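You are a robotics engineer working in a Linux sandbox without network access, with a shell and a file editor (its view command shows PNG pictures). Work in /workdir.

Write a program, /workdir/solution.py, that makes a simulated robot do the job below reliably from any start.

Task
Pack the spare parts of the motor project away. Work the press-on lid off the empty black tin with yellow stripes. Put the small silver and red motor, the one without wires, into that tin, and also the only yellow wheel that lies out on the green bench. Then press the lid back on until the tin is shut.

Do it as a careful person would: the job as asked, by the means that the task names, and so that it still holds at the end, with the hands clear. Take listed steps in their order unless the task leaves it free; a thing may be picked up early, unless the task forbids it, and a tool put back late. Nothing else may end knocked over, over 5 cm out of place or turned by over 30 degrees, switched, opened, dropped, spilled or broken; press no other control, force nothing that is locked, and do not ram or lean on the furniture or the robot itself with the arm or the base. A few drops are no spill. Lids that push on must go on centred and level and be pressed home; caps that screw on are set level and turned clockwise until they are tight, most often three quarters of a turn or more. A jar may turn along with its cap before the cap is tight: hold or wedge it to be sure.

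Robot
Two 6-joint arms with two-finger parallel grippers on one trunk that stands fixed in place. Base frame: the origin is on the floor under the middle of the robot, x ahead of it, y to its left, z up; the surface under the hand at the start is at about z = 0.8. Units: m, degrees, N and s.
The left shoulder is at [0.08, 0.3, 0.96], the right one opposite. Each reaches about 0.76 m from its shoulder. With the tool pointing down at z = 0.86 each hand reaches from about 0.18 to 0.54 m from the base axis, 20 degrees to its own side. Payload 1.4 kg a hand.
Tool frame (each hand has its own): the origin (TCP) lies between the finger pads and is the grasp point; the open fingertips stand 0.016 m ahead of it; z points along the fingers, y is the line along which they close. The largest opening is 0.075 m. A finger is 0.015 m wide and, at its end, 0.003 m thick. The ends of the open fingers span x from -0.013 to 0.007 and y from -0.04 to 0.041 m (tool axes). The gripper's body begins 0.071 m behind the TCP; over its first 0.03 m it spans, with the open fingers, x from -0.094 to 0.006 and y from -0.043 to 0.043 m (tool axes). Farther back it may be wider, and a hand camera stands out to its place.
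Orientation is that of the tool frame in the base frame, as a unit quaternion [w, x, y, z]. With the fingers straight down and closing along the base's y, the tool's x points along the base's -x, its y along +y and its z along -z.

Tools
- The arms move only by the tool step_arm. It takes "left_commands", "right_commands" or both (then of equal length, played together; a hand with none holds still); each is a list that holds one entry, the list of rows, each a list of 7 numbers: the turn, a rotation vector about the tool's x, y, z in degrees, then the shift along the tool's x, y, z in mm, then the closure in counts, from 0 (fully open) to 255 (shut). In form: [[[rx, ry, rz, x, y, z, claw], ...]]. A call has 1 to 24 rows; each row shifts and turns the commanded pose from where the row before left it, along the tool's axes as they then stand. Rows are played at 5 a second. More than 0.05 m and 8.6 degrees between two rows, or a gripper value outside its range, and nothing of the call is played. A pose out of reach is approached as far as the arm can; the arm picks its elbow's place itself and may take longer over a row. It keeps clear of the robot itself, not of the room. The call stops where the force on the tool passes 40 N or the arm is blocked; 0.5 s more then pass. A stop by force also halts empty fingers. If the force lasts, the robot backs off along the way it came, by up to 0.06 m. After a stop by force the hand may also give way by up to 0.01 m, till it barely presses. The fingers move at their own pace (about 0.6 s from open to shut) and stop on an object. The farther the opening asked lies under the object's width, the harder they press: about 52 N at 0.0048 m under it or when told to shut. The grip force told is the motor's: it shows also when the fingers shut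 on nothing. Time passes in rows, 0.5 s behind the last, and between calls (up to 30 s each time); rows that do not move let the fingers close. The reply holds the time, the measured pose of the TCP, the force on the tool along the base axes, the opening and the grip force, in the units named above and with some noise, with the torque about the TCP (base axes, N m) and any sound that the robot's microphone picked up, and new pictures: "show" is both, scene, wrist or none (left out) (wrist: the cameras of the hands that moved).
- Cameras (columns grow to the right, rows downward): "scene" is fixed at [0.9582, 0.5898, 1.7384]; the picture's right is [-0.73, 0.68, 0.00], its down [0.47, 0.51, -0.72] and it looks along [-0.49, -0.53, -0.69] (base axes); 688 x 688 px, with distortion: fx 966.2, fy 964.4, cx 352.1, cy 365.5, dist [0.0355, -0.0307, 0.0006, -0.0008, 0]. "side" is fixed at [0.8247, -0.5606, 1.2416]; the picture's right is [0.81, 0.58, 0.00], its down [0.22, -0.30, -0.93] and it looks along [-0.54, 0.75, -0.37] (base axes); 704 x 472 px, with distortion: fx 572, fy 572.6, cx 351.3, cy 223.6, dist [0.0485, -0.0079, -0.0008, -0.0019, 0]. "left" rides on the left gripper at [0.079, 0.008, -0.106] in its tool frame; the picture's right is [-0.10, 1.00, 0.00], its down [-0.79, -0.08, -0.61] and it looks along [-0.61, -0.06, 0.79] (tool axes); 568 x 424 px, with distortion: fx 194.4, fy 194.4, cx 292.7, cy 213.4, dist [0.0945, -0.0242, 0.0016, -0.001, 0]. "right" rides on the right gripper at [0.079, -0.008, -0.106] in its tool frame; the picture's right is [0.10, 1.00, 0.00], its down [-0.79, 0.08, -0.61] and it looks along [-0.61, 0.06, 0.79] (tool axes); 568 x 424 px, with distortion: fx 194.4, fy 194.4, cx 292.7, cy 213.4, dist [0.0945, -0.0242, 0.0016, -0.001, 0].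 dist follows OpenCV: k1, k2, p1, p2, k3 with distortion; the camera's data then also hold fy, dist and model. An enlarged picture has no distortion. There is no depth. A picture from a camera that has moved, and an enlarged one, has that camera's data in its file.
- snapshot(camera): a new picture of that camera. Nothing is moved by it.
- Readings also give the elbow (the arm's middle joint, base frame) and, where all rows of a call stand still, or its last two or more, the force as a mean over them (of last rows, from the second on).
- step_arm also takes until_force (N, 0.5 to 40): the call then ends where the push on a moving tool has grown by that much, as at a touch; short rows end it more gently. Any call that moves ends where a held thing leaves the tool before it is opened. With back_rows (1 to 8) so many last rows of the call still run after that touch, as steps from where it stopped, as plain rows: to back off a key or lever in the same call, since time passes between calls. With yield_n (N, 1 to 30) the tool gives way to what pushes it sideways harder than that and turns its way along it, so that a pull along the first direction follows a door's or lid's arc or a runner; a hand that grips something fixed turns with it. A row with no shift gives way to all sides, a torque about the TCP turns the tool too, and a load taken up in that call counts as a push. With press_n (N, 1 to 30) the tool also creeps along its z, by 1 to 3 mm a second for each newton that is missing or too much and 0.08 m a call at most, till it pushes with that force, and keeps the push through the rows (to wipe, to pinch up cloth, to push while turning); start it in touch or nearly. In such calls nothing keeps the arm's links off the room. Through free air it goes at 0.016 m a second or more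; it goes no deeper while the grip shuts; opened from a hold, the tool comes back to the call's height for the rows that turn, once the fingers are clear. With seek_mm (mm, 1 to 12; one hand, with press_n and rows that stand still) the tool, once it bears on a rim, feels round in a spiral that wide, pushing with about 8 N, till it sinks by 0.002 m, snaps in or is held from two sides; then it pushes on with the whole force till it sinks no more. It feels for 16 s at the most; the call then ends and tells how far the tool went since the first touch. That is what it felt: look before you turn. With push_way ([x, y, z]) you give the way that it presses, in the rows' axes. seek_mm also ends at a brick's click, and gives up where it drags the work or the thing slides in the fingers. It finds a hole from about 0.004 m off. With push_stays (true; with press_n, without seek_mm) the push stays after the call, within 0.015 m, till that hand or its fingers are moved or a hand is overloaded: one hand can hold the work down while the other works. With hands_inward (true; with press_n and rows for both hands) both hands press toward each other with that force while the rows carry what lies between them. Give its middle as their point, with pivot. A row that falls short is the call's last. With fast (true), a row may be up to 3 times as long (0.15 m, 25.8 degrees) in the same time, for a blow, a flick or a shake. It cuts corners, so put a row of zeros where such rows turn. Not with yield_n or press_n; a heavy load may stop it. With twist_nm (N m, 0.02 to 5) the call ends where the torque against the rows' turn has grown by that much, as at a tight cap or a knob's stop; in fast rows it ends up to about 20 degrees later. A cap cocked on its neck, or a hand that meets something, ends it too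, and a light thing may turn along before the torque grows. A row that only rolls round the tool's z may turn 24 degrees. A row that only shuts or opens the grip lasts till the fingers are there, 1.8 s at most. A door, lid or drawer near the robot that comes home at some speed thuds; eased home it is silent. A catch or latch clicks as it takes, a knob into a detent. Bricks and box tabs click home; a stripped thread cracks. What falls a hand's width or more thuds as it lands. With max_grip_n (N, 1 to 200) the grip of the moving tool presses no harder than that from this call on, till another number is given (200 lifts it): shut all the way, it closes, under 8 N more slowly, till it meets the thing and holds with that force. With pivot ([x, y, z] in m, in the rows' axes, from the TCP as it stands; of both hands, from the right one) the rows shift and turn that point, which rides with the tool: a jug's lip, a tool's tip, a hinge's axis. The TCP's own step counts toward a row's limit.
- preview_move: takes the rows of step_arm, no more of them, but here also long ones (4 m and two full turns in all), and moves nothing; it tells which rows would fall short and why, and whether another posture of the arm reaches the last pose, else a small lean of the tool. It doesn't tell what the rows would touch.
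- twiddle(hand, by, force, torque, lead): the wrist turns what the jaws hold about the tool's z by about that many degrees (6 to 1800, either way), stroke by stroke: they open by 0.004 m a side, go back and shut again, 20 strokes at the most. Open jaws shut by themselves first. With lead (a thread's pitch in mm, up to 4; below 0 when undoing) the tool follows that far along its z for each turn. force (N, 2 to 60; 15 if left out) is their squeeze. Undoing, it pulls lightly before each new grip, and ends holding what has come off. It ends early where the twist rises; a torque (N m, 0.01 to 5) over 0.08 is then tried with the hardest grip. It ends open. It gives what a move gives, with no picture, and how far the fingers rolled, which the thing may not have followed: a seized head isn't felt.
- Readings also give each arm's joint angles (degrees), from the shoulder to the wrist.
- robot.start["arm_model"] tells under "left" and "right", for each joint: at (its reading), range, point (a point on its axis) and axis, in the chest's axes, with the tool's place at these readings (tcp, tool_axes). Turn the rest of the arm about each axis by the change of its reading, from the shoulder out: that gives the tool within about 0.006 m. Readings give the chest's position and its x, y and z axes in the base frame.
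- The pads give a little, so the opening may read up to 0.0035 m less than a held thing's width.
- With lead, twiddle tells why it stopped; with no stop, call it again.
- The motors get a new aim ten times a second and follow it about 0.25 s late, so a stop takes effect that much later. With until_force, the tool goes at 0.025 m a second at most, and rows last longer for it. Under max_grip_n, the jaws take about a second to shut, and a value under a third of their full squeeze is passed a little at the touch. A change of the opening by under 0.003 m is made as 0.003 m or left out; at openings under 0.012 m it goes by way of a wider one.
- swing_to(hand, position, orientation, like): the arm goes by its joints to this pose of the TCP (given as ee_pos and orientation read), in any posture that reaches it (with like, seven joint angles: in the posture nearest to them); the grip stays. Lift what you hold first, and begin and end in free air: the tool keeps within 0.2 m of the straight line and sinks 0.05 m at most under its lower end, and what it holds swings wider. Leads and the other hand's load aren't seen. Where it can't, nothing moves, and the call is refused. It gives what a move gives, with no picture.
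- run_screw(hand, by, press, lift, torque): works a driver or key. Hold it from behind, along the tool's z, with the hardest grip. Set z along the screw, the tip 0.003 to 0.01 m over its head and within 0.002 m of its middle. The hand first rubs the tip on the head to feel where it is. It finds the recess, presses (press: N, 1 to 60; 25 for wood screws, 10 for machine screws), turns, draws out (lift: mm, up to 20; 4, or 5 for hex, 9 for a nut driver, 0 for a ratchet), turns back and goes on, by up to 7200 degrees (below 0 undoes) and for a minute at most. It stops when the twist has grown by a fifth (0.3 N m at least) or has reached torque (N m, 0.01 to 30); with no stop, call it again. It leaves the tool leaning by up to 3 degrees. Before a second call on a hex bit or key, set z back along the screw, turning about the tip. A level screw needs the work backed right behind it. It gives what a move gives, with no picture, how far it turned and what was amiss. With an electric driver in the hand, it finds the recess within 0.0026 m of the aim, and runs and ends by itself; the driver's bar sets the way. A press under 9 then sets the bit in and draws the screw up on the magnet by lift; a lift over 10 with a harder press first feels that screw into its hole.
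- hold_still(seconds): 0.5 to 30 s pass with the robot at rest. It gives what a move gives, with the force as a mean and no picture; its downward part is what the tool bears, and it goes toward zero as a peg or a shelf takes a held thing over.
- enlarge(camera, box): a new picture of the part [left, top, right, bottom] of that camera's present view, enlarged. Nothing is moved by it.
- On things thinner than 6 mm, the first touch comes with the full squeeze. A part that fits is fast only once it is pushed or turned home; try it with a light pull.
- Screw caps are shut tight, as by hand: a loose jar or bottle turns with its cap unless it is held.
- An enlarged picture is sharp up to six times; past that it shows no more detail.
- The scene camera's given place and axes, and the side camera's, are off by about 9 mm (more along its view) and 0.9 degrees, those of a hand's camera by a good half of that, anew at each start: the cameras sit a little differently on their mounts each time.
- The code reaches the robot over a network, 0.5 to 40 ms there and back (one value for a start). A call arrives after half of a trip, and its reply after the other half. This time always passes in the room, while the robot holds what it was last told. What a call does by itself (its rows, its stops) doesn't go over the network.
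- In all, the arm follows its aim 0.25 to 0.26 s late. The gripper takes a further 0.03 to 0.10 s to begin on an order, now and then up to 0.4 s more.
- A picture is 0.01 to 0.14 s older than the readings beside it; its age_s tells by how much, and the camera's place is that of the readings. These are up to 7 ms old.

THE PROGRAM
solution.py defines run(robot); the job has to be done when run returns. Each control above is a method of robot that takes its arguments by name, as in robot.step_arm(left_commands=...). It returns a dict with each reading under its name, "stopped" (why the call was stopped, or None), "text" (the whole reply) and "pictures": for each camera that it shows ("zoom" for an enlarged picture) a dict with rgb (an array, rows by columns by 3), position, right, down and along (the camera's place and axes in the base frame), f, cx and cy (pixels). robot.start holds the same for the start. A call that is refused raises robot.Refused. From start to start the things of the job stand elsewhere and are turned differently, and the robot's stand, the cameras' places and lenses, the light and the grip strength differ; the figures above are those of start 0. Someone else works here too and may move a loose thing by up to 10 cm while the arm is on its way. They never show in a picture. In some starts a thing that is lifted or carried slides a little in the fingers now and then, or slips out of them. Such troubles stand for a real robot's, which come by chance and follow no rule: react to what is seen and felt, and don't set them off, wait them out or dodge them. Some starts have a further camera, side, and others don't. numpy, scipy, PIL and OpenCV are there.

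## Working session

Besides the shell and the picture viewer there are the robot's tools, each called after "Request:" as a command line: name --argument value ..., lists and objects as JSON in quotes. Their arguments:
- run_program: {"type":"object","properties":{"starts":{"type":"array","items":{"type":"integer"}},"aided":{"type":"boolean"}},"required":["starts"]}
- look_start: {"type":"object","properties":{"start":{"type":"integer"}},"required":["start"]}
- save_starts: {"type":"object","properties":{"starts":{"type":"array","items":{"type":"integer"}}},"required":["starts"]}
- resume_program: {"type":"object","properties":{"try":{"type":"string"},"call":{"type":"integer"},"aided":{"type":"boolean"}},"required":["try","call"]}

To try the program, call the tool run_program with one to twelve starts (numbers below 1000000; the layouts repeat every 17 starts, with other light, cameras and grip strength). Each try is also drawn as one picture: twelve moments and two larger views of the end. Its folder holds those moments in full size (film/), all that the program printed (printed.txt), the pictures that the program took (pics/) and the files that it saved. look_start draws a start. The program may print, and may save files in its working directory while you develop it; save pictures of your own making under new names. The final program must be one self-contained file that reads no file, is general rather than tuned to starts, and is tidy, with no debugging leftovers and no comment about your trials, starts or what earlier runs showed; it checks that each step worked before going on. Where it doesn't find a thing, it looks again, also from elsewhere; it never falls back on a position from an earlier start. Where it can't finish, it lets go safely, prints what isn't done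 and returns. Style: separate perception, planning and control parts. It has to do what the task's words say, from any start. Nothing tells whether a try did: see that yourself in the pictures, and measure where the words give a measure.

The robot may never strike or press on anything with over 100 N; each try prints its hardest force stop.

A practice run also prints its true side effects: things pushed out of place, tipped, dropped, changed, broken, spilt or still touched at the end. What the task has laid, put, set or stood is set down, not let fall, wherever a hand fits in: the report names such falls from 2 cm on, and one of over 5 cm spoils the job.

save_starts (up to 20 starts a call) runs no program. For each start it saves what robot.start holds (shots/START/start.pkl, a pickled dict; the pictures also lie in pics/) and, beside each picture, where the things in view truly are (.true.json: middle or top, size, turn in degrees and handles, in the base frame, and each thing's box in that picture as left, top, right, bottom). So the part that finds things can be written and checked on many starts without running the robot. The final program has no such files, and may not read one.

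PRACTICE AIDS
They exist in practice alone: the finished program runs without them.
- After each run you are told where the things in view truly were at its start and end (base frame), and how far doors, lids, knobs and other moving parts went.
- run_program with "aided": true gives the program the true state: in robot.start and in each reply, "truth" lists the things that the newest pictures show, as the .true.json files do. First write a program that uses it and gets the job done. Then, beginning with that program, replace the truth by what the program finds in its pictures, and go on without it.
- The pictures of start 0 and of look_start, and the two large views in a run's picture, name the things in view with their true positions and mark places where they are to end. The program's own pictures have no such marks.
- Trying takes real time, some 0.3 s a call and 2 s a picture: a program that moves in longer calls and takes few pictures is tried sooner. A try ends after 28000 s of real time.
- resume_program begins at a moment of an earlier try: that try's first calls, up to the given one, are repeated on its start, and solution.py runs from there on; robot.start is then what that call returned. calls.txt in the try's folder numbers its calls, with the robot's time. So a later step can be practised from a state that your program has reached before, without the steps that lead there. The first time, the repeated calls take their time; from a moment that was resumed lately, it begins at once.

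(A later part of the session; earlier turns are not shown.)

View /tmp/a.png

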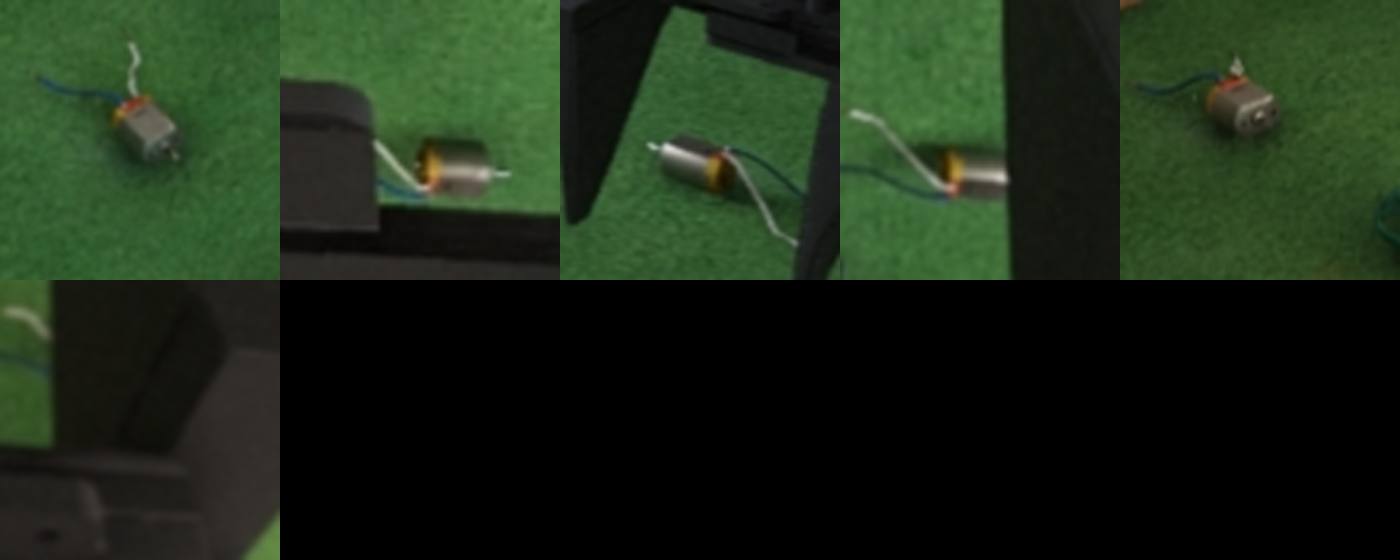

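```bash
cd /workdir; ls; ls dev src; wc -l src/*; cat src/a_head.py
```

```text
dev
pics
runs
shots
solution.py
src
start0
dev:
arm.py
base.py
build.py
c0.py
debug.py
e1.py
e10.py
e11.py
e12.py
e2.py
e3.py
e4.py
e5.py
e6.py
e7.py
e8.py
e9.py
ed.py
geo.py
ik.py
k.py
lib.py
mont.py
p0.py
p1.py
p2.py
p3.py
s2.py
s3.py
show.py
t_fing.py
t_fing2.py
t_m.py
t_m2.py
t_m3.py
t_m4.py
t_obj.py
t_off.py
t_open.py
t_reach.py
t_tin.py
t_w2.py
t_w3.py
t_wide.py
vis.py
x1.py
x2.py
x3.py
x4.py

src:
a_head.py
b_see.py
c_plan.py
d_ctl.py
e_job.py
  110 src/a_head.py
  489 src/b_see.py
  151 src/c_plan.py
  226 src/d_ctl.py
  479 src/e_job.py
 1455 total
"""Pack the spare motor and the yellow wheel into the tin, and press its lid back on.

The arms' readings are too rough for this work, so every grip is steered by the hand's own camera,
which is first tied to the fingertips that it sees. Shapes are given in mm, all else in m, N and degrees.
"""
import contextlib
import copy
import itertools
from dataclasses import dataclass
from typing import Callable

import cv2
import numpy as np
from scipy.ndimage import gaussian_filter1d, map_coordinates
from scipy.spatial.transform import Rotation

MM = 1e-3
UP = np.array([0.0, 0.0, 1.0])
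BENCH = 0.80


# ---------------------------------------------------------------- geometry

def unit(v):
    v = np.asarray(v, float)
    return v / np.linalg.norm(v, axis=-1, keepdims=True)


def turn(vector):
    return Rotation.from_rotvec(vector).as_matrix()


def turn_vector(matrix):
    return Rotation.from_matrix(matrix).as_rotvec()


def yawed(yaw):
    return turn(UP * np.radians(yaw))


def upright(axis):
    """The smallest rotation that takes the vertical to `axis`."""
    cross = np.cross(UP, unit(axis))
    sine = np.linalg.norm(cross)
    return np.eye(3) if sine < 1e-9 else turn(cross / sine * np.arctan2(sine, unit(axis)[2]))


def heading(yaw):
    angle = np.radians(yaw)
    return np.stack([np.cos(angle), np.sin(angle), np.zeros_like(angle)], -1)


def bearing(vector):
    return np.degrees(np.arctan2(vector[1], vector[0]))


def apart(a, b):
    """The level distance between points."""
    return np.linalg.norm((np.asarray(a) - b)[..., :2], axis=-1)


def ring(radius, height, count=12):
    """Points of a level circle that is given in mm."""
    return (heading(np.arange(count) * 360 / count) * radius + UP * height) * MM


def bench_grid(x_range, y_range, step):
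    x, y = np.meshgrid(np.arange(*x_range, step), np.arange(*y_range, step))
    return np.column_stack([x.ravel(), y.ravel(), np.full(x.size, BENCH)])


@dataclass
class Pose:
    p: np.ndarray
    R: np.ndarray

    def __matmul__(self, other):
        return Pose(self.p + self.R @ other.p, self.R @ other.R)

    def inverse(self):
        return Pose(-self.R.T @ self.p, self.R.T)

    def apply(self, points):
        return np.asarray(points, float) @ self.R.T + self.p

    def moved(self, shift=(0, 0, 0), spin=(0, 0, 0)):
        return Pose(self.p + np.asarray(shift, float), turn(spin) @ self.R)

    def toward(self, other, share):
        return self.moved((other.p - self.p) * share, turn_vector(other.R @ self.R.T) * share)

    def angle_to(self, other):
        return np.degrees(np.linalg.norm(turn_vector(other.R @ self.R.T)))

    @property
    def axis(self):
        return self.R[:, 2]

    @property
    def lean(self):
        return np.degrees(np.arccos(np.clip(self.R[2, 2], -1, 1)))


IDENTITY = Pose(np.zeros(3), np.eye(3))


def standing(point):
    return Pose(np.array(point, float), np.eye(3))
```

```bash
cd /workdir; cat src/b_see.py
```

```text
# ---------------------------------------------------------------- perception: pictures and edge fitting

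def given_pose(picture):
    axes = np.column_stack([picture["right"], picture["down"], picture["along"]])
    return Pose(np.array(picture["position"], float), Rotation.from_matrix(axes).as_matrix())


class View:
    """One picture, its camera, and maps of the colours that matter here."""

    def __init__(self, picture, pose=None):
        self.pose = pose or given_pose(picture)
        self.focal = np.array([picture["f"], picture.get("fy", picture["f"])])
        self.centre = np.array([picture["cx"], picture["cy"]])
        self.dist = np.asarray(picture.get("dist", np.zeros(5)), float)
        self.rgb = picture["rgb"]
        self.size = np.array(self.rgb.shape[1::-1])
        self.hidden = np.zeros(self.rgb.shape[:2], np.uint8)
        red, green, blue = cv2.split(cv2.GaussianBlur(self.rgb.astype(np.float32), (0, 0), 0.8))
        total = red + green + blue + 45
        self.maps = {
            "bench": np.clip((green - np.maximum(red, blue)) / total / 0.2, 0, 1),
            "yellow": np.clip((np.minimum(red, green) - blue - 2 * np.maximum(green - red, 0)) / total / 0.1, 0, 1),
            "red": np.clip((red - green - 1.5 * np.abs(green - blue)) / total / 0.12, 0, 1),
            "warm": (red - blue) / 100,
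            "light": total / 500,
        }
        self.maps["green"] = np.clip(self.maps["bench"] * 3 - 0.5, 0, 1)

    def depth(self, points):
        return (np.asarray(points, float) - self.pose.p) @ self.pose.axis

    def project(self, points):
        local = (np.asarray(points, float) - self.pose.p) @ self.pose.R
        depth = np.maximum(local[..., 2], 1e-3)
        x, y = local[..., 0] / depth, local[..., 1] / depth
        k1, k2, p1, p2, _ = self.dist
        r2 = np.minimum(x * x + y * y, 4.0)
        k = 1 + k1 * r2 + k2 * r2 * r2
        bent = [x * k + 2 * p1 * x * y + p2 * (r2 + 2 * x * x), y * k + p1 * (r2 + 2 * y * y) + 2 * p2 * x * y]
        return np.stack(bent, -1) * self.focal + self.centre

    def ray(self, pixels):
        """Directions in the base frame, scaled to unit depth."""
        flat = (np.asarray(pixels, float).reshape(-1, 1, 2) - self.centre) / self.focal
        xy = cv2.undistortPoints(flat, np.eye(3), self.dist).reshape(np.shape(pixels))
        return np.concatenate([xy, np.ones_like(xy[..., :1])], -1) @ self.pose.R.T

    def on_level(self, pixels, height):
        rays = self.ray(pixels)
        return self.pose.p + rays * ((height - self.pose.p[2]) / rays[..., 2:])

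    def scale(self, point):
        """Pixels per metre at a point."""
        return self.focal[0] / max(self.depth(point), 0.02)

    def shows(self, pixels, margin=2):
        inside = np.all((pixels > margin) & (pixels < self.size - 1 - margin), -1)
        column, row = np.moveaxis(np.clip(pixels, 0, self.size - 1).astype(int), -1, 0)
        return inside & (self.hidden[row, column] == 0)

    def sample(self, name, pixels):
        return map_coordinates(self.maps[name], [pixels[..., 1], pixels[..., 0]], order=1, mode="nearest")

    def colour(self, name, points):
        """A map's value where these points are seen; zero where they are out of sight."""
        pixels = self.project(points)
        return self.sample(name, pixels) * self.shows(pixels)

    def hide(self, solids, margin=0.0):
        """Leave out the pixels that these convex solids may cover."""
        for corners in solids:
            corners = corners[self.depth(corners) > 0.01]
            if len(corners) > 2:
                hull = cv2.convexHull(np.clip(self.project(corners), -2e4, 2e4).astype(np.int32))
                cv2.fillConvexPoly(self.hidden, hull, 1)
                width = min(2 * margin * self.scale(corners.mean(0)), 200)
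                cv2.polylines(self.hidden, [hull], True, 1, max(1, int(width)))

    def without(self, solid):
        other = copy.copy(self)
        other.hidden = self.hidden.copy()
        other.hide([solid])
        return other


@dataclass
class Edge:
    """A model edge: points, their tangents, and the way in which the named map rises across it."""
    name: str
    points: np.ndarray
    tangents: np.ndarray
    rising: np.ndarray
    channel: str
    weight: float = 1.0

    def part(self, keep):
        return Edge(self.name, self.points[keep], self.tangents[keep], self.rising[keep], self.channel, self.weight)


@dataclass
class Fit:
    pose: Pose
    support: dict
    offset: np.ndarray = None

    def share(self, *names):
        """The share of these edges' points that were found where the model has them."""
        found = np.concatenate([self.support.get(name, np.zeros(0)) for name in names])
        return found.mean() if len(found) >= 8 else 0.0

    @property
    def quality(self):
        return np.mean([self.share(name) for name in self.support] or [0.0])


def find_edge(view, pose, edge, reach):
    """Search across a model edge; gives its points, their image normals, where they were found, and how clearly."""
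    pixels = view.project(pose.apply(edge.points))
    along = unit(view.project(pose.apply(edge.points + edge.tangents * 1e-4)) - pixels + 1e-12)
    normals = along[:, ::-1] * [1, -1]
    side = np.sum(normals * (view.project(pose.apply(edge.points + edge.rising * 1e-4)) - pixels), 1)
    normals *= np.where(side < 0, -1, 1)[:, None]
    keep = view.shows(pixels)
    pixels, normals, along = pixels[keep], normals[keep], along[keep]
    steps = np.arange(-int(reach) - 4, int(reach) + 4.1, 0.5)
    line = pixels[:, None] + steps[None, :, None] * normals[:, None]
    profile = np.mean([view.sample(edge.channel, line + k * along[:, None]) for k in (-1.5, 0, 1.5)], 0)
    slope = gaussian_filter1d(profile, 2.0, axis=1, order=1, mode="nearest") * 2
    score = slope * view.shows(line) * np.exp(-0.5 * (steps / (reach + 1)) ** 2) * (np.abs(steps) <= reach)
    rows, best = np.arange(len(pixels)), np.clip(score.argmax(1), 1, len(steps) - 2)
    before, peak, after = (slope[rows, best + k] for k in (-1, 0, 1))
    fine = np.clip(0.5 * (before - after) / np.minimum(before - 2 * peak + after, -1e-9), -1, 1)
    found = pixels + (steps[best] + 0.5 * fine)[:, None] * normals
    clarity = np.clip(peak / 0.05 - 0.3, 0, 1) * (score[rows, best] > 0)
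    return edge.points[keep], normals, found, clarity


def fit_model(view, model, guess, slack, reaches=(20, 12, 7, 4, 2.5)):
    """Fit a rigid edge model. `slack` is how far the pose may leave the guess: three shifts and three turns."""
    state, nudges, support = np.zeros(6), np.eye(6) * 1e-5, {}
    prior = 1 / np.square(slack)
    for reach in reaches:
        pose = guess.moved(state[:3], state[3:])
        edges = [e for e in model(pose.inverse().apply(view.pose.p)) if len(e.points)]
        matches = [find_edge(view, pose, e, reach) for e in edges]
        if sum(len(m[0]) for m in matches) < 12:
            return Fit(pose, {})
        points, normals, found, clarity = (np.concatenate(part) for part in zip(*matches))
        trust = clarity * np.concatenate([np.full(len(m[0]), e.weight) for e, m in zip(edges, matches)])

        def misfit(x):
            return np.sum((view.project(guess.moved(x[:3], x[3:]).apply(points)) - found) * normals, 1)

        for spread in np.geomspace(reach, max(reach / 4, 0.6), 5):
            error = misfit(state)
            jacobian = np.column_stack([(misfit(state + d) - error) / 1e-5 for d in nudges])
            weights = trust / (1 + (error / spread) ** 2) ** 2 / (spread + 1) ** 2
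            normal_matrix = jacobian.T @ (jacobian * weights[:, None]) + np.diag(prior)
            state -= np.linalg.solve(normal_matrix, jacobian.T @ (weights * error) + prior * state)
        good = (np.abs(misfit(state)) < max(1.3, 0.3 * MM * view.scale(pose.p))) & (clarity > 0.2)
        parts = np.split(good, np.cumsum([len(m[0]) for m in matches])[:-1])
        support = {e.name: part for e, part in zip(edges, parts)}
    return Fit(guess.moved(state[:3], state[3:]), support)


def outlines(mask, least):
    contours, _ = cv2.findContours(mask.astype(np.uint8), cv2.RETR_EXTERNAL, cv2.CHAIN_APPROX_NONE)
    return [c[:, 0].astype(np.float32) for c in contours if len(c) >= 8 and cv2.contourArea(c) >= least]


def yellow_discs(view, radius):
    """Where level yellow discs of this radius (mm) would lie; tried at several strengths, since glare pales them."""
    hue, saturation, value = cv2.split(cv2.cvtColor(cv2.GaussianBlur(view.rgb, (0, 0), 0.7), cv2.COLOR_RGB2HSV))
    yellow = (hue >= 13) & (hue <= 37) & (value > 50)
    found = []
    for outline in (c for level in (115, 80, 55, 35) for c in outlines(yellow & (saturation > level), 150)):
        if view.ray(outline)[:, 2].max() > -0.1:
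            continue
        level = view.pose.p[2] - 0.1
        flat = (view.on_level(outline, level)[:, :2] / MM).astype(np.float32)
        centre, axes, _ = cv2.fitEllipse(flat)
        filled = cv2.contourArea(flat) / (np.pi / 4 * axes[0] * axes[1] + 1e-9)
        if min(axes) > 0.65 * max(axes) and 0.9 < filled < 1.1:
            way = np.array([centre[0] * MM, centre[1] * MM, level]) - view.pose.p
            breadth = np.ptp(flat @ unit(np.cross(UP, way) + 1e-9)[:2])
            middle = view.pose.p + way * 2 * radius / breadth
            if all(np.linalg.norm(middle - other) > 0.004 for other in found):
                found.append(middle)
    return found


# ---------------------------------------------------------------- perception: the things and their shapes

SHAPE = dict(dot=[10.86, 73.32], lid=[31.7, 74.5], rim=[36.2, 70.3], band=[35.55, 65.1], foot=[36.33, 5.0],
             flank=[35.6, 0], mouth=[28.92, 66.9], dish=[12.1, 6.6], tyre=[14.88, 5.55], tread=[14.95, 0.55],
             loose_dot=[10.86, 1.8], loose_top=[31.7, 3.0], loose_foot=[31.7, 2.0])


def circle(name, channel, radial, axial=0.0, count=90, weight=1.0):
    """The level circle SHAPE[name]; the map rises `radial` outward and `axial` upward across it."""
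    out = heading(np.arange(count) * 360 / count)
    return Edge(name, ring(*SHAPE[name], count), np.cross(UP, out), out * radial + UP * axial, channel, weight)


def far_half(edge, eye, sign=1):
    return edge.part(sign * np.sum((edge.points - eye)[:, :2] * edge.points[:, :2], 1) > 0)


def in_sight(edge, eye, cylinders):
    """The part of an edge that no upright cylinder (radius, bottom, top) hides from the eye."""
    keep = np.ones(len(edge.points), bool)
    way = eye - edge.points
    for radius, bottom, top in np.array(cylinders) * MM:
        ends = np.sort((np.array([bottom, top]) - edge.points[:, 2:]) / (way[:, 2:] + 1e-12), 1)
        low, high = np.clip(ends, 0, 1).T
        nearest = -np.sum(edge.points[:, :2] * way[:, :2], 1) / np.sum(way[:, :2] ** 2, 1)
        passing = edge.points[:, :2] + np.clip(nearest, low, high)[:, None] * way[:, :2]
        keep &= (high <= low) | (np.linalg.norm(passing, axis=1) > radius)
    return edge.part(keep)


def sight_radius(edge, eye, height):
    """How far from the axis (mm) the lines of sight to an edge pass this height (mm)."""
    return apart(eye + (edge.points - eye) * ((height * MM - eye[2]) / (edge.points[:, 2:] - eye[2])), 0) / MM


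def flanks(eye, radius, heights):
    """The two straight outlines of an upright cylinder."""
    spread = np.degrees(np.arccos(min(radius * MM / np.hypot(*eye[:2]), 1.0)))
    out = heading(bearing(eye) + np.repeat([-spread, spread], len(heights)))
    points = (out * radius + np.outer(np.tile(heights, 2), UP)) * MM
    return Edge("flank", points, np.tile(UP, (len(out), 1)), out, "bench", 0.5)


def tin_body(eye):
    collar = (37.5, 67.0, 71.0)
    return [
        circle("rim", "bench", 1, count=120),
        in_sight(circle("band", "warm", 0, -1), eye, [(35.0, 0, 69.5), (36.6, 68.0, 71.0)]),
        in_sight(circle("foot", "bench", 1, weight=0.5), eye, [(35.6, 4, 69), collar]),
        in_sight(flanks(eye, SHAPE["flank"][0], np.arange(10, 60, 2.0)), eye, [collar]),
    ]


def open_tin(eye):
    mouth = circle("mouth", "warm", -1)
    return tin_body(eye) + [mouth.part(sight_radius(mouth, eye, 71) < 32)]


def shut_tin(eye):
    rim, *rest = tin_body(eye)
    lid = circle("lid", "bench", 1)
    return [in_sight(rim, eye, [(32.5, 71.5, 75.0)]), *rest, lid.part(sight_radius(lid, eye, 70) > 37.2),
            circle("dot", "warm", -1, count=60, weight=2.0)]


def loose_lid(eye):
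    return [circle("loose_dot", "warm", -1, count=60, weight=2.0),
            far_half(circle("loose_top", "bench", 1), eye), far_half(circle("loose_foot", "bench", 1), eye, -1)]


def wheel(eye):
    return [circle("dish", "light", -1, count=60, weight=2.0),
            far_half(circle("tyre", "bench", 1), eye), far_half(circle("tread", "bench", 1), eye, -1)]


def lid_dot(_eye):
    return [circle("dot", "warm", -1, count=60)]


def fits_from(view, model, guesses, disc, lean=0.06):
    """Fits that start from the yellow discs near the first guess and from the guesses, best first."""
    radius, height = SHAPE[disc]
    discs = [Pose(middle - guesses[0].axis * height * MM, guesses[0].R) for middle in yellow_discs(view, radius)]
    seeds = [d for d in discs if np.linalg.norm(d.p - guesses[0].p) < 0.06][:2] + guesses
    fits = [fit_model(view, model, seed, [0.015] * 3 + [lean, lean, 1e-4]) for seed in seeds]
    return sorted((f for f in fits if f.pose.angle_to(guesses[0]) < 4 * np.degrees(lean)), key=lambda f: -f.quality)


def lid_on_tin(view, guesses):
    """The tin and a lid that lies on it, each fitted by itself; the fit's `offset` is the lid's from its home."""
    for dot in fits_from(view, lid_dot, guesses, "dot", 0.02)[:1]:
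        if dot.share("dot") > 0.7:
            beside = view.without(dot.pose.apply(np.vstack([ring(32.5, z, 24) for z in (71.5, 75)])))
            fits = [fit_model(beside, tin_body, guess, [0.015] * 3 + [0.03, 0.03, 1e-4]) for guess in guesses + [dot.pose]]
            body = max(fits, key=lambda f: f.quality)
            offset = dot.pose.p - body.pose.p
            if body.share("band") > 0.5 and body.share("rim", "foot") > 0.4 and apart(offset, 0) < 0.036 and abs(offset[2]) < 0.008:
                return Fit(body.pose, {**body.support, **dot.support}, offset)
    return None


def inspect_tin(view, guesses):
    """The tin; its fit has an `offset` if the lid is on it, and none if it is open."""
    for fit in fits_from(view, shut_tin, guesses, "dot"):
        if fit.share("dot") > 0.7 and fit.share("rim") > 0.45 and fit.share("band", "flank") > 0.3:
            parts = lid_on_tin(view, [fit.pose])
            if parts and np.linalg.norm(parts.offset) > 0.001:
                return parts
            return Fit(fit.pose, fit.support, parts.offset if parts else np.zeros(3))
    for fit in fits_from(view, open_tin, guesses, "mouth"):
        hidden = len(fit.support.get("mouth", ())) < 25
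        if fit.share("rim") > 0.45 and (fit.share("mouth") > 0.5 or hidden and fit.share("band") > 0.5):
            return fit
    return lid_on_tin(view, guesses)


def inspect_lid(view, guesses):
    fits = fits_from(view, loose_lid, guesses, "loose_dot", 0.1)
    return next((f for f in fits if f.share("loose_dot") > 0.6 and f.share("loose_top", "loose_foot") > 0.3), None)


def inspect_wheel(view, guesses):
    for fit in fits_from(view, wheel, guesses, "dish"):
        dish, tyre = (view.colour("warm", fit.pose.apply(ring(r, 6))).mean() for r in (9, 13.4))
        if fit.share("dish") > 0.6 and fit.share("tyre", "tread") > 0.4 and dish > tyre + 0.1:
            return fit
    return None


def motor_slice(x):
    """The motor's cross-section, a circle with two flats; its x runs from the shaft to the red cap."""
    angles = np.radians([-50, -25, 0, 25, 50, 130, 155, 180, 205, 230])
    return np.column_stack([np.full(10, x), 10 * np.cos(angles), 7.6 + 10 * np.sin(angles)]) * MM


MOTOR_CAN = np.vstack([motor_slice(-12.5), motor_slice(7.5)])
MOTOR_CAP = np.vstack([motor_slice(7.5), motor_slice(12.5)])


def inspect_motor(view, guesses):
    """Match the motor's red cap and bare metal top as regions; its sides only mirror the bench."""
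    return max(filter(None, (match_motor(view, guess) for guess in guesses)), key=lambda f: f.quality, default=None)


def match_motor(view, guess):
    pixels, zoom = 96, 1.3 / MM / view.scale(guess.p)
    corner = view.project(guess.p + UP * 0.008) - pixels / 2 / zoom
    warp = np.array([[zoom, 0, -zoom * corner[0]], [0, zoom, -zoom * corner[1]]])
    seen = 1 - view.hidden.astype(np.float32)
    red, metal = (cv2.warpAffine(m * seen, warp, (pixels, pixels))
                  for m in (view.maps["red"], (1 - view.maps["green"]) * (1 - view.maps["red"])))
    if red.sum() < 25:
        return None

    def region(pose, corners):
        hull = cv2.convexHull(((view.project(pose.apply(corners)) - corner) * zoom * 16).astype(np.int32))
        return cv2.fillConvexPoly(np.zeros((pixels, pixels), np.uint8), hull, 255, cv2.LINE_AA, 4) / np.float32(255)

    def overlaps(pose):
        cap, top = region(pose, MOTOR_CAP), region(pose, MOTOR_CAN[MOTOR_CAN[:, 2] > 0.015])
        can = region(pose, MOTOR_CAN)
        if pose.inverse().apply(view.pose.p)[0] < 0.0075:
            cap = cap * (1 - can)
        return (np.minimum(cap, red).sum() / np.maximum(cap, red).sum(),
                (top * metal).sum() / (top.sum() + 1), (can * metal).sum() / (metal.sum() + 1))

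    def score(pose):
        return np.dot(overlaps(pose), [2, 1, 0.5]) - 0.05 * ((pose.p[2] - guess.p[2]) / 0.015) ** 2

    patch = np.array([red.sum(0), red.sum(1)]) @ np.arange(pixels) / red.sum() / zoom + corner
    cap = view.on_level(patch, guess.p[2] + 0.012) - UP * 0.012
    best = max((Pose(cap - heading(yaw) * 0.010, yawed(yaw)) for yaw in range(0, 360, 15)), key=score)
    away = unit(cap - view.pose.p) * 4
    level = score(best)
    for step in np.array([2, 1, 0.5, 0.25]) * MM:
        for _ in range(8):
            arm = best.R[:, 0] * 0.010
            moves = [(way * step, 0 * UP) for way in (best.R[:, 0], best.R[:, 1], away)]
            moves += [(-np.cross(UP, arm) * step * 60, UP * step * 60), (0 * UP, UP * step * 60)]
            trials = [best.moved(sign * shift, sign * spin) for shift, spin in moves for sign in (-1, 1)]
            scores = [score(trial) for trial in trials]
            if max(scores) <= level:
                break
            best, level = trials[np.argmax(scores)], max(scores)
    cap, top, alone = overlaps(best)
    fit = Fit(best, {"cap": np.full(8, cap), "top": np.full(8, top), "alone": np.full(8, alone)})
    return fit if cap > 0.5 and top > 0.55 and (alone > 0.4 or cap > 0.7) else None


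@dataclass(frozen=True)
class Kind:
    """A thing of the job. `marks` are circles that bear its colour, `body` circles that lie within its outline."""
    name: str
    radius: float
    height: float
    colour: str
    marks: tuple
    body: tuple
    inspect: Callable

    @property
    def middle(self):
        return UP * self.height / 2

    @property
    def bound(self):
        return np.hypot(self.radius, self.height / 2)


TIN = Kind("tin", 0.0365, 0.075, "yellow", ((4, 72), (36, 63)), ((30, 72), (30, 38), (30, 8)), inspect_tin)
LID = Kind("lid", 0.0355, 0.004, "yellow", ((4, 2),), ((14, 2), (26, 2)), inspect_lid)
WHEEL = Kind("wheel", 0.015, 0.007, "yellow", ((5, 6),), ((6, 6), (12, 5)), inspect_wheel)
MOTOR = Kind("motor", 0.017, 0.016, "red", ((10, 13),), ((3, 15),), inspect_motor)


def candidates(view, kind, places, count):
    """Those of the places where this picture most looks like the thing, best first."""
    places = places[view.shows(view.project(places + kind.middle))]
    marks = np.sort(view.colour(kind.colour, places[:, None] + np.vstack([ring(*m) for m in kind.marks])), 1)
    mark = marks[:, -2:].mean(1)
    places, mark = places[mark > 0.1], mark[mark > 0.1]
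    body = view.project(places[:, None] + np.vstack([ring(*b) for b in kind.body]))
    solid = np.mean((1 - view.sample("green", body)) * np.where(view.shows(body), 1, 0.5), 1)
    sight = unit(places + kind.middle - view.pose.p)
    across = unit(np.cross(sight, UP) + 1e-9)
    halo = ring((kind.bound + 0.008) / MM, 0, 16)[:, :2] @ np.stack([across, np.cross(sight, across)], 1)
    free = view.colour("green", (places + kind.middle)[:, None] + halo).mean(1)
    score = np.sqrt(mark) * solid ** 2 * free
    found = []
    while len(found) < count and score.max(initial=0) > 0.12:
        found.append(standing(places[score.argmax()]))
        score[apart(places, found[-1].p) < kind.bound + 0.01] = 0
    return found


def recognise(view, kind, guess):
    """The thing's fit in a close view of about the right place, or None."""
    span = (-kind.bound - 0.015, kind.bound + 0.015)
    places = bench_grid(span, span, 0.002) - UP * BENCH + guess.p
    others = [c for c in candidates(view, kind, places, 1) if apart(c.p, guess.p) > 0.002]
    return kind.inspect(view, [guess] + others)


def looks_bare(view, places, radius):
    """For each place, whether the bench is seen bare this far round it."""
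    disc = np.vstack([ring(r, 0, int(r) + 1) for r in np.arange(0, radius / MM + 1, 6)])
    return (view.colour("green", places[:, None] + disc) > 0.3).mean(1) > 0.99


# ---------------------------------------------------------------- perception: the hand's own fingers

TIP = np.array([0.0, 0.0, 0.016])
FINGER_SECTIONS = ((0, -5, 2.7), (24, -31, 7), (43, -51, 14), (55, -72, 19), (62, -95, 21))


def finger_solids(width):
    """Each finger's corners in the tool frame, from its sections (back from the tip, far edge, thickness)."""
    return [np.array([[x, side * (width / MM / 2 + y), 16 - back] for back, far, thick in FINGER_SECTIONS
                      for x in (6, far) for y in (0, thick)]) * MM for side in (-1, 1)]


def fingertips(width):
    def model(_eye):
        back, edges = np.arange(2.0, 20.0, 0.75), []
        for name, side in (("minus", -1), ("plus", 1)):
            outer = [[6.0, side * (width / MM / 2 + 2.67 + 0.18 * b), 16 - b] for b in back]
            apex = [[6.0, side * (width / MM / 2 + y), 15.6] for y in np.linspace(1.3, 1.9, 8)]
            edges += [Edge(name, np.array(outer) * MM, np.tile([0, side * 0.18, -1.0], (len(outer), 1)),
                           np.tile([0, side, 0.0], (len(outer), 1)), "bench"),
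                      Edge(name + " tip", np.array(apex) * MM, np.tile([0, 1.0, 0], (8, 1)), np.tile(UP, (8, 1)), "bench")]
        return edges
    return model


def find_fingertips(view, tool, width):
    """The tool's pose as this hand's camera sees it against the bench, or None."""
    grid = np.stack(np.meshgrid(*[np.arange(-45, 46)] * 2), -1).reshape(-1, 2)
    rays = []
    for side in (-1, 1):
        y = side * (width / MM / 2 + np.array([1.6, 2.0, 2.4, 2.8, 3.5, 1.6, 3.8, 4.4, 5.0, 6.2, -1.0]))
        z = [14.8, 13.0, 10.0, 6.0, 0.0, 17.2, 15.0, 11.0, 7.0, 0.0, 16.5]
        probes = view.project(tool.apply(np.column_stack([np.full(11, 6.0), y, z]) * MM))
        bench = np.minimum(view.sample("bench", probes[None] + grid[:, None]), 0.6)
        best = np.argmax(bench @ [-2, -1, -1, -1, -1, 2, 1, 1, 1, 0.5, 0.5])
        rays.append(unit(view.ray(probes[0] + grid[best])))
    normal = unit(np.cross(*rays))
    across = unit(tool.R[:, 1] - normal * (normal @ tool.R[:, 1]))
    axes = turn(np.cross(tool.R[:, 1], across)) @ tool.R
    feet = [ray / np.linalg.norm(ray - across * (ray @ across)) for ray in rays]
    distance = (width + 3.2 * MM) / max((feet[1] - feet[0]) @ across, 1e-3)
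    middle = view.pose.p + distance * (feet[0] + feet[1]) / 2
    guess = Pose(middle - axes @ np.array([6.0, 0, 14.8]) * MM, axes)
    fit = fit_model(view, fingertips(width), guess, [0.01] * 3 + [0.005] * 3, (7, 4, 2.5))
    trusted = all(fit.share(name) > 0.6 for name in ("minus", "plus", "minus tip", "plus tip"))
    return fit.pose if trusted and np.linalg.norm(fit.pose.p - tool.p) < 0.02 else None
```

```bash
cd /workdir; cat src/c_plan.py src/d_ctl.py
```

```text
# ---------------------------------------------------------------- planning

HOVER = 0.115
TIN_TOP = 0.071
ANY_YAW = tuple((yaw, 0) for yaw in range(-180, 180, 10))
LENGTHWISE = tuple((yaw + off, 0.4 * abs(off)) for yaw in (0, 180) for off in (0, -10, 10, -20, 20))


class Links:
    """One arm's kinematics. Joints, in radians: swivel, shoulder, elbow, wrist pitch, wrist yaw, roll."""
    REACH_OUT, UPPER, LOWER, WRIST, HAND, CRANK = 0.02, 0.264, 0.2522, 0.074, 0.1662, 0.044

    def __init__(self, base):
        self.base = np.array(base, float)

    def forward(self, joints):
        """The tool's pose, and its Jacobian (shift, turn)."""
        swivel, shoulder, elbow, pitch, yaw, roll = joints
        out = heading(np.degrees(swivel))
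        across = np.cross(UP, out)
        upper, lower, wrist = (np.sin(a) * out + np.cos(a) * UP for a in np.cumsum([shoulder, elbow, pitch]))
        pivots = self.base + np.cumsum([0 * UP, self.REACH_OUT * out, self.UPPER * upper, self.LOWER * lower,
                                        self.WRIST * wrist, 0 * UP], 0)
        z = np.cos(yaw) * wrist + np.sin(yaw) * across
        yaw_axis = np.cross(wrist, across)
        x = -turn(-z * roll) @ yaw_axis
        tcp = pivots[-1] + self.HAND * z + self.CRANK * x
        axes = np.array([UP, across, across, across, yaw_axis, -z])
        return Pose(tcp, np.column_stack([x, np.cross(z, x), z])), np.hstack([np.cross(axes, tcp - pivots), axes]).T

    def solve(self, pose):
        """The joints for a tool pose; beyond reach, those of the stretched arm."""
        x, _, z = pose.R.T
        wrist = pose.p - self.HAND * z - self.CRANK * x - self.base
        swivel = np.arctan2(wrist[1], wrist[0])
        out = np.array([np.cos(swivel), np.sin(swivel), 0])
        slope = np.arctan2(z @ out, z[2]) % (2 * np.pi)
        yaw_axis = np.sin(slope) * UP - np.cos(slope) * out
        radius = wrist @ out - self.REACH_OUT - self.WRIST * np.sin(slope)
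        height = wrist[2] - self.WRIST * np.cos(slope)
        bend = (radius ** 2 + height ** 2 - self.UPPER ** 2 - self.LOWER ** 2) / (2 * self.UPPER * self.LOWER)
        elbow = np.arccos(np.clip(bend, -1, 1))
        shoulder = np.arctan2(radius, height) - np.arctan2(self.LOWER * np.sin(elbow), self.UPPER + self.LOWER * np.cos(elbow))
        yaw = np.arcsin(z[1] * out[0] - z[0] * out[1])
        roll = np.arctan2(np.cross(yaw_axis, x) @ z, -yaw_axis @ x)
        return np.array([swivel, shoulder, elbow, slope - shoulder - elbow, yaw, roll])

    def margin(self, pose):
        """Degrees to spare before a joint's limit, or before the arm is too straight to be steered."""
        _, _, elbow, pitch, yaw, roll = np.degrees(self.solve(pose))
        return min(86 - abs(pitch - 13.75), 78 - abs(yaw), 114 - abs(roll), 0.7 * (elbow - 25), 158 - elbow)


def on_bench(thing):
    return Pose(np.array([*thing.p[:2], BENCH]), thing.R)


def tool_axes(yaw, tilt):
    """Fingers down, leaning by `tilt` toward the heading `yaw`; the hand's camera trails behind them."""
    return Rotation.from_euler("yz", [-tilt, yaw], degrees=True).as_matrix() @ np.diag([-1.0, 1, -1])


@dataclass
class Stance:
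    """How a hand stands to a thing, in the thing's own frame."""
    yaw: float
    tilt: float
    ahead: float = 0.0
    merit: float = 0.0

    def over(self, thing, height):
        """The tool's pose with the fingertips this high over the thing's foot, and `ahead` of its middle."""
        axes = tool_axes(self.yaw, self.tilt)
        return thing @ Pose(heading(self.yaw) * self.ahead + UP * height - axes @ TIP, axes)

    @property
    def heel(self):
        """How far the lowest corner of the fingertips lies under their middle."""
        return 0.006 * abs(np.sin(np.radians(self.tilt)))


CAMERA = np.array([0.079, 0.0, -0.106])


def finger_points(width):
    sections = np.array(FINGER_SECTIONS)
    points = []
    for back in np.arange(0, 63, 2.0):
        far, thick = (np.interp(back, sections[:, 0], sections[:, k]) for k in (1, 2))
        points += [[x, side * (width / MM / 2 + y), 16 - back]
                   for x in np.linspace(far, 6, 5) for y in (0, thick) for side in (-1, 1)]
    return np.array(points) * MM


def hand_points(width):
    """Points on the fingers, the gripper's body, the camera and its line of sight, in the tool frame."""
    body = itertools.product(np.linspace(-0.095, 0.006, 5), np.linspace(-0.043, 0.043, 4), [-0.066])
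    camera = CAMERA + np.array(list(itertools.product([-0.02, 0.02], repeat=3)))
    return np.vstack([finger_points(width), list(body), camera, np.linspace(TIP, CAMERA, 14)])


def clearance(points, obstacles):
    """The least distance from the points to upright things, given as (kind, pose)."""
    gaps = [np.maximum(apart(points, pose.p) - kind.radius, points[:, 2] - BENCH - kind.height).min()
            for kind, pose in obstacles]
    return min(gaps, default=1.0)


def choose_stance(links, thing, height, tilts, yaws=ANY_YAW, width=0.075, obstacles=(), ahead=0.0):
    """The stance with most room for the joints and the hand, or None.

    The first tilt is the one preferred; each yaw comes with a cost.
    """
    thing = on_bench(thing)
    points, best = hand_points(width), None
    outward = unit((thing.p - links.base) * [1, 1, 0])
    for (yaw, cost), tilt in itertools.product(yaws, tilts):
        stance = Stance(yaw, tilt, ahead)
        low = stance.over(thing, height)
        margin = min(links.margin(low), links.margin(stance.over(thing, HOVER)))
        if margin < 0:
            continue
        room = clearance(low.apply(points), obstacles)
        stance.merit = (min(margin, 18) + min(room / MM, 25) - 0.6 * abs(tilt - tilts[0]) - cost
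                        + 3 * outward @ thing.R @ heading(yaw))
        if room > 0.003 and (best is None or stance.merit > best.merit):
            best = stance
    return best


def deepest_entry(tilt, width, mouth=0.031):
    """How deep fingers this wide apart get into the tin, and how far past its middle their tips then are."""
    points = (finger_points(width) - TIP) @ tool_axes(0, tilt).T
    for depth in np.arange(0.060, 0.010, -0.001):
        inside = points[points[:, 2] < depth]
        ahead = min(np.arange(-0.008, 0.0081, 0.001), key=lambda x: apart(inside, [-x, 0, 0]).max())
        if apart(inside, [-ahead, 0, 0]).max() < mouth:
            return depth, ahead
    return 0.010, 0.0


def rank_spots(near, obstacles, bases, room):
    """Places on the bench with this much room round them and in easy reach from these shoulders, nearest first."""
    spots = bench_grid((0.28, 0.56), (-0.42, 0.43), 0.02)
    for kind, pose in obstacles:
        spots = spots[apart(spots, pose.p) > kind.radius + room]
    for base in bases:
        spots = spots[(apart(spots, base) > 0.29) & (apart(spots, base) < 0.50)]
    return spots[np.argsort(apart(spots, near) + np.max([apart(spots, base) for base in bases], 0))]


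# ---------------------------------------------------------------- control

class Setback(Exception):
    """Something did not go as planned; the step is to be taken up afresh."""


def close_up(robot, camera, view, point, half):
    """An enlarged picture of what lies within `half` of a point, or None if that is outside the view."""
    pixel = view.project(point)
    if view.depth(point) < 0.03 or np.any(pixel < 0) or np.any(pixel > view.size):
        return None
    span = np.minimum(half * view.scale(point) / view.size.min(), 0.5) * view.size
    corner = np.clip(pixel - span, 0, view.size - 2 * span)
    return robot.enlarge(camera=camera, box=[int(v) for v in (*corner, *(corner + 2 * span))])["pictures"]["zoom"]


def within(along, across, up, roll=1.0):
    """How closely a hand is to be placed: mm along the grip, across it and upward, and degrees between its fingers' heights."""
    return np.array([along * MM, across * MM, up * MM, *np.radians([roll, 1.3, 1.5])])


class Arm:
    """One arm with its gripper and camera.

    The joints are soft and stick, so each is aimed beyond its goal: by its `PLAY` in the way that it
    last went, by a learnt `trim` for its sag, and by what it takes to push with a wanted force.
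    """
    PLAY = np.radians([0.1, 0.45, 0.17, 0.15, 0.1, 0.1])
    MOST_TRIM = np.radians([1.5, 2.0, 2.0, 3.0, 3.0, 3.0])
    STIFFNESS = np.array([80.0, 80.0, 80.0, 10.0, 10.0, 10.0])
    FULL_WIDTH = 0.075

    def __init__(self, robot, side):
        self.robot, self.side, self.reply = robot, side, robot.start
        self.outward = 1 if side == "left" else -1
        self.links = Links(np.array(robot.start["chest position"]) + [0.06, 0.3 * self.outward, 0])
        self.skew = IDENTITY
        self.mount = IDENTITY
        self.trim = np.zeros(6)
        self.claw = 0
        self.sounds = ""
        self.load, self.load_pose = None, IDENTITY
        self._restart_from_reading()
        picture = robot.snapshot(camera=side)["pictures"][side]
        self.lens = View(picture)
        self.eye = self.reading.inverse() @ given_pose(picture)

    # -- readings

    @property
    def reading(self):
        w, x, y, z = self.reply[self.side + "_orientation"]
        return Pose(np.array(self.reply[self.side + "_ee_pos"], float), Rotation.from_quat([x, y, z, w]).as_matrix())

    @property
    def pose(self):
        """The tool's pose, with the lean taken out that level things have shown its reading to have."""
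        return self.reading @ self.skew

    @property
    def tip(self):
        return self.pose.apply(TIP)

    @property
    def width(self):
        return self.reply[self.side + "_width"]

    # -- motion

    def _restart_from_reading(self):
        self.aim = self.reading
        self.joints = self.links.solve(self.aim)
        self.wanted, self.sense = self.joints, np.zeros(6)

    def _solve(self, pose):
        return self.links.solve(pose @ self.skew.inverse())

    def _rows_to(self, target):
        count = int(max(np.linalg.norm(target.p - self.aim.p) / 0.045, self.aim.angle_to(target) / 8)) + 1
        poses = [self.aim.toward(target, k / count) for k in range(count + 1)]
        self.aim = target
        steps = [a.inverse() @ b for a, b in zip(poses, poses[1:])]
        return [[*np.degrees(turn_vector(s.R)).tolist(), *(s.p / MM).tolist(), self.claw] for s in steps]

    def _send(self, rows, **options):
        for first in range(0, len(rows), 24):
            self.reply = self.robot.step_arm(**{self.side + "_commands": [rows[first:first + 24]]}, **options)
            self.sounds += str(self.reply.get("heard") or "")
            head = self.reply["text"].split("time_s")[0].strip()  #D
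            if head: dbg("TEXT", head[:300])  #D
            if self.reply["stopped"]:
                self._restart_from_reading()
                raise Setback(f"the {self.side} arm was stopped: {self.reply['stopped']}")

    def _follow(self, path, pushes=None):
        rows = []
        for joints, push in zip(path, pushes if pushes is not None else np.zeros(len(path))):
            wanted = joints + self.trim - self.links.forward(joints)[1][2] * push / self.STIFFNESS
            self.sense = np.where(np.abs(wanted - self.wanted) > 2e-4, np.sign(wanted - self.wanted), self.sense)
            self.joints, self.wanted = joints, wanted
            rows += self._rows_to(self.links.forward(wanted + self.PLAY * self.sense)[0])
        self._send(rows)

    def travel(self, target):
        """Go by the joints, easing in and out, through free air."""
        start, end = self.joints, self._solve(target)
        count = int(max(np.linalg.norm(target.p - self.pose.p) / 0.022, np.degrees(np.abs(end - start)).max() / 4)) + 2
        self._follow([start + (end - start) * (1 - np.cos(np.pi * k / count)) / 2 for k in range(1, count + 1)])

    def slide(self, target, step=0.010):
        """Go in a straight line."""
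        start = self.links.forward(self.joints)[0] @ self.skew
        count = int(max(np.linalg.norm(target.p - start.p) / step, start.angle_to(target) / 4)) + 1
        self._follow([self._solve(start.toward(target, k / count)) for k in range(1, count + 1)])

    def miss(self, target):
        """What the fingertips lack to the target, as shifts and turns along the grip, across it and upward; and those axes."""
        across = unit(target.R[:, 1] * [1, 1, 0])
        axes = np.kron(np.eye(2), [np.cross(across, UP), across, UP])
        return axes @ [*(target.apply(TIP) - self.tip), *turn_vector(target.R @ self.pose.R.T)], axes

    def place(self, target, tolerance):
        """Go in a straight line through free air, and correct until the reading agrees.

        The shoulder sticks most, so the last corrections are left to the other joints.
        """
        self.slide(target)
        for k in range(12):
            error, axes = self.miss(target)
            if np.all(np.abs(error) < tolerance):
                break
            jacobian = self.links.forward(self.joints)[1]
            jacobian[:3] += np.cross(jacobian[3:].T, target.R @ TIP).T
            effect = axes @ jacobian / tolerance[:, None]
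            for stays in (1, []):
                usable = effect.copy()
                usable[:, stays] = 0
                change = np.linalg.lstsq(usable, error / tolerance, rcond=None)[0]
                if np.abs(usable @ change - error / tolerance).max() < 0.7:
                    break
            change[np.abs(effect * change).max(0) < 0.4] = 0
            self.trim = np.clip(self.trim + 0.7 * change, -self.MOST_TRIM, self.MOST_TRIM)
            self._follow([self.joints])
        STATS.append((k, np.abs(self.miss(target)[0] / tolerance).max(), 1))  #D

    def rise(self, height=HOVER, step=0.012):
        """Lift the fingertips straight up to this height over the bench, or as near to it as is within reach."""
        for lift in np.arange(BENCH + height - self.tip[2], 0.003, -0.005):
            target = self.pose.moved(UP * lift)
            if self.links.margin(target) > -10:
                return self.slide(target, step)

    def touch_down(self, target, reach=0.016):
        """Sink to the target and up to `reach` beyond, until the hand stops following; gives the fingertips' height."""
        heights = []
        trace = []  #D
        for depth in np.arange(0.0, reach + 0.0121, 0.003):
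            goal = target.moved(-UP * depth)
            self.slide(goal, 0.004)
            heights.append(self.tip[2])
            trace.append((self.tip - target.apply(TIP)) / MM)  #D
            if len(heights) > 2 and heights[-3] - heights[-1] < 0.001 and self.pose.p[2] - goal.p[2] > 0.007:
                self.slide(target.moved(UP * (self.pose.p[2] - target.p[2] - 0.003)))
                dbg("    touch z", np.array(trace)[:, 2].round(1), "xy", trace[0][:2].round(1), trace[-1][:2].round(1), "eased", ((self.tip - target.apply(TIP)) / MM).round(1))  #D
                return self.tip[2]
        dbg("    touch z", np.array(trace)[:, 2].round(1))  #D
        raise Setback("the hand met nothing where it should have")

    def push_down(self, force):
        """Bear straight down on what the fingertips stand on."""
        self._follow([self.joints] * 5, [force * 0.6, force * 0.8, force, force, force])

    def tip_back(self, angle, force):
        """Lean the fingers further about their tips, while bearing down."""
        start = self.links.forward(self.joints)[0] @ self.skew
        turns = [turn(start.R[:, 1] * -np.radians(a)) @ start.R for a in (angle / 2, angle)]
        self._follow([self._solve(Pose(start.apply(TIP) - axes @ TIP, axes)) for axes in turns], [force] * 2)

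    def grip(self, width, force=200):
        self.claw = int(np.clip(round(255 * (1 - width / self.FULL_WIDTH)), 0, 255))
        self._send([[0, 0, 0, 0, 0, 0, self.claw]] * 3, max_grip_n=force)

    # -- the camera

    @property
    def camera(self):
        return (self.pose @ self.eye @ self.mount).p

    def _view(self, picture):
        view = View(picture, self.pose @ self.reading.inverse() @ given_pose(picture) @ self.mount)
        view.hide([self.pose.apply(solid) for solid in finger_solids(self.width)], 0.001)
        return view

    def hide_load(self, view):
        if self.load:
            radius, height = self.load.radius / MM, self.load.height / MM
            view.hide([(self.pose @ self.load_pose).apply(np.vstack([ring(radius, -2, 24), ring(radius, height, 24)]))])

    def _enlarge(self, point, half):
        self.lens.pose = self.pose @ self.eye @ self.mount
        return close_up(self.robot, self.side, self.lens, point, half)

    def wide_view(self):
        return self._view(self.robot.snapshot(camera=self.side)["pictures"][self.side])

    def close_view(self, point, half):
        picture = self._enlarge(point, half)
        return picture and self._view(picture)

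    def calibrate(self):
        """Tie the camera to the fingertips; they have to be open, with bare bench behind them."""
        self.mount = IDENTITY
        view = View(self._enlarge(self.pose.apply([0.006, 0, 0.005]), 0.04))
        seen = find_fingertips(view, self.reading, self.width)
        if seen is not None:
            self.mount = view.pose.inverse() @ self.reading @ seen.inverse() @ view.pose
        dbg("calibrate", self.side, seen is not None and (self.mount.p / MM).round(1), np.degrees(turn_vector(self.mount.R)))  #D
        return seen is not None

    def level_by(self, thing):
        """Correct the tool's lean by a thing that is known to stand level; gives that thing's corrected pose."""
        before = self.pose
        self.skew = Pose(np.zeros(3), self.reading.R.T @ upright(thing.axis).T @ before.R)
        return self.pose @ before.inverse() @ thing
```

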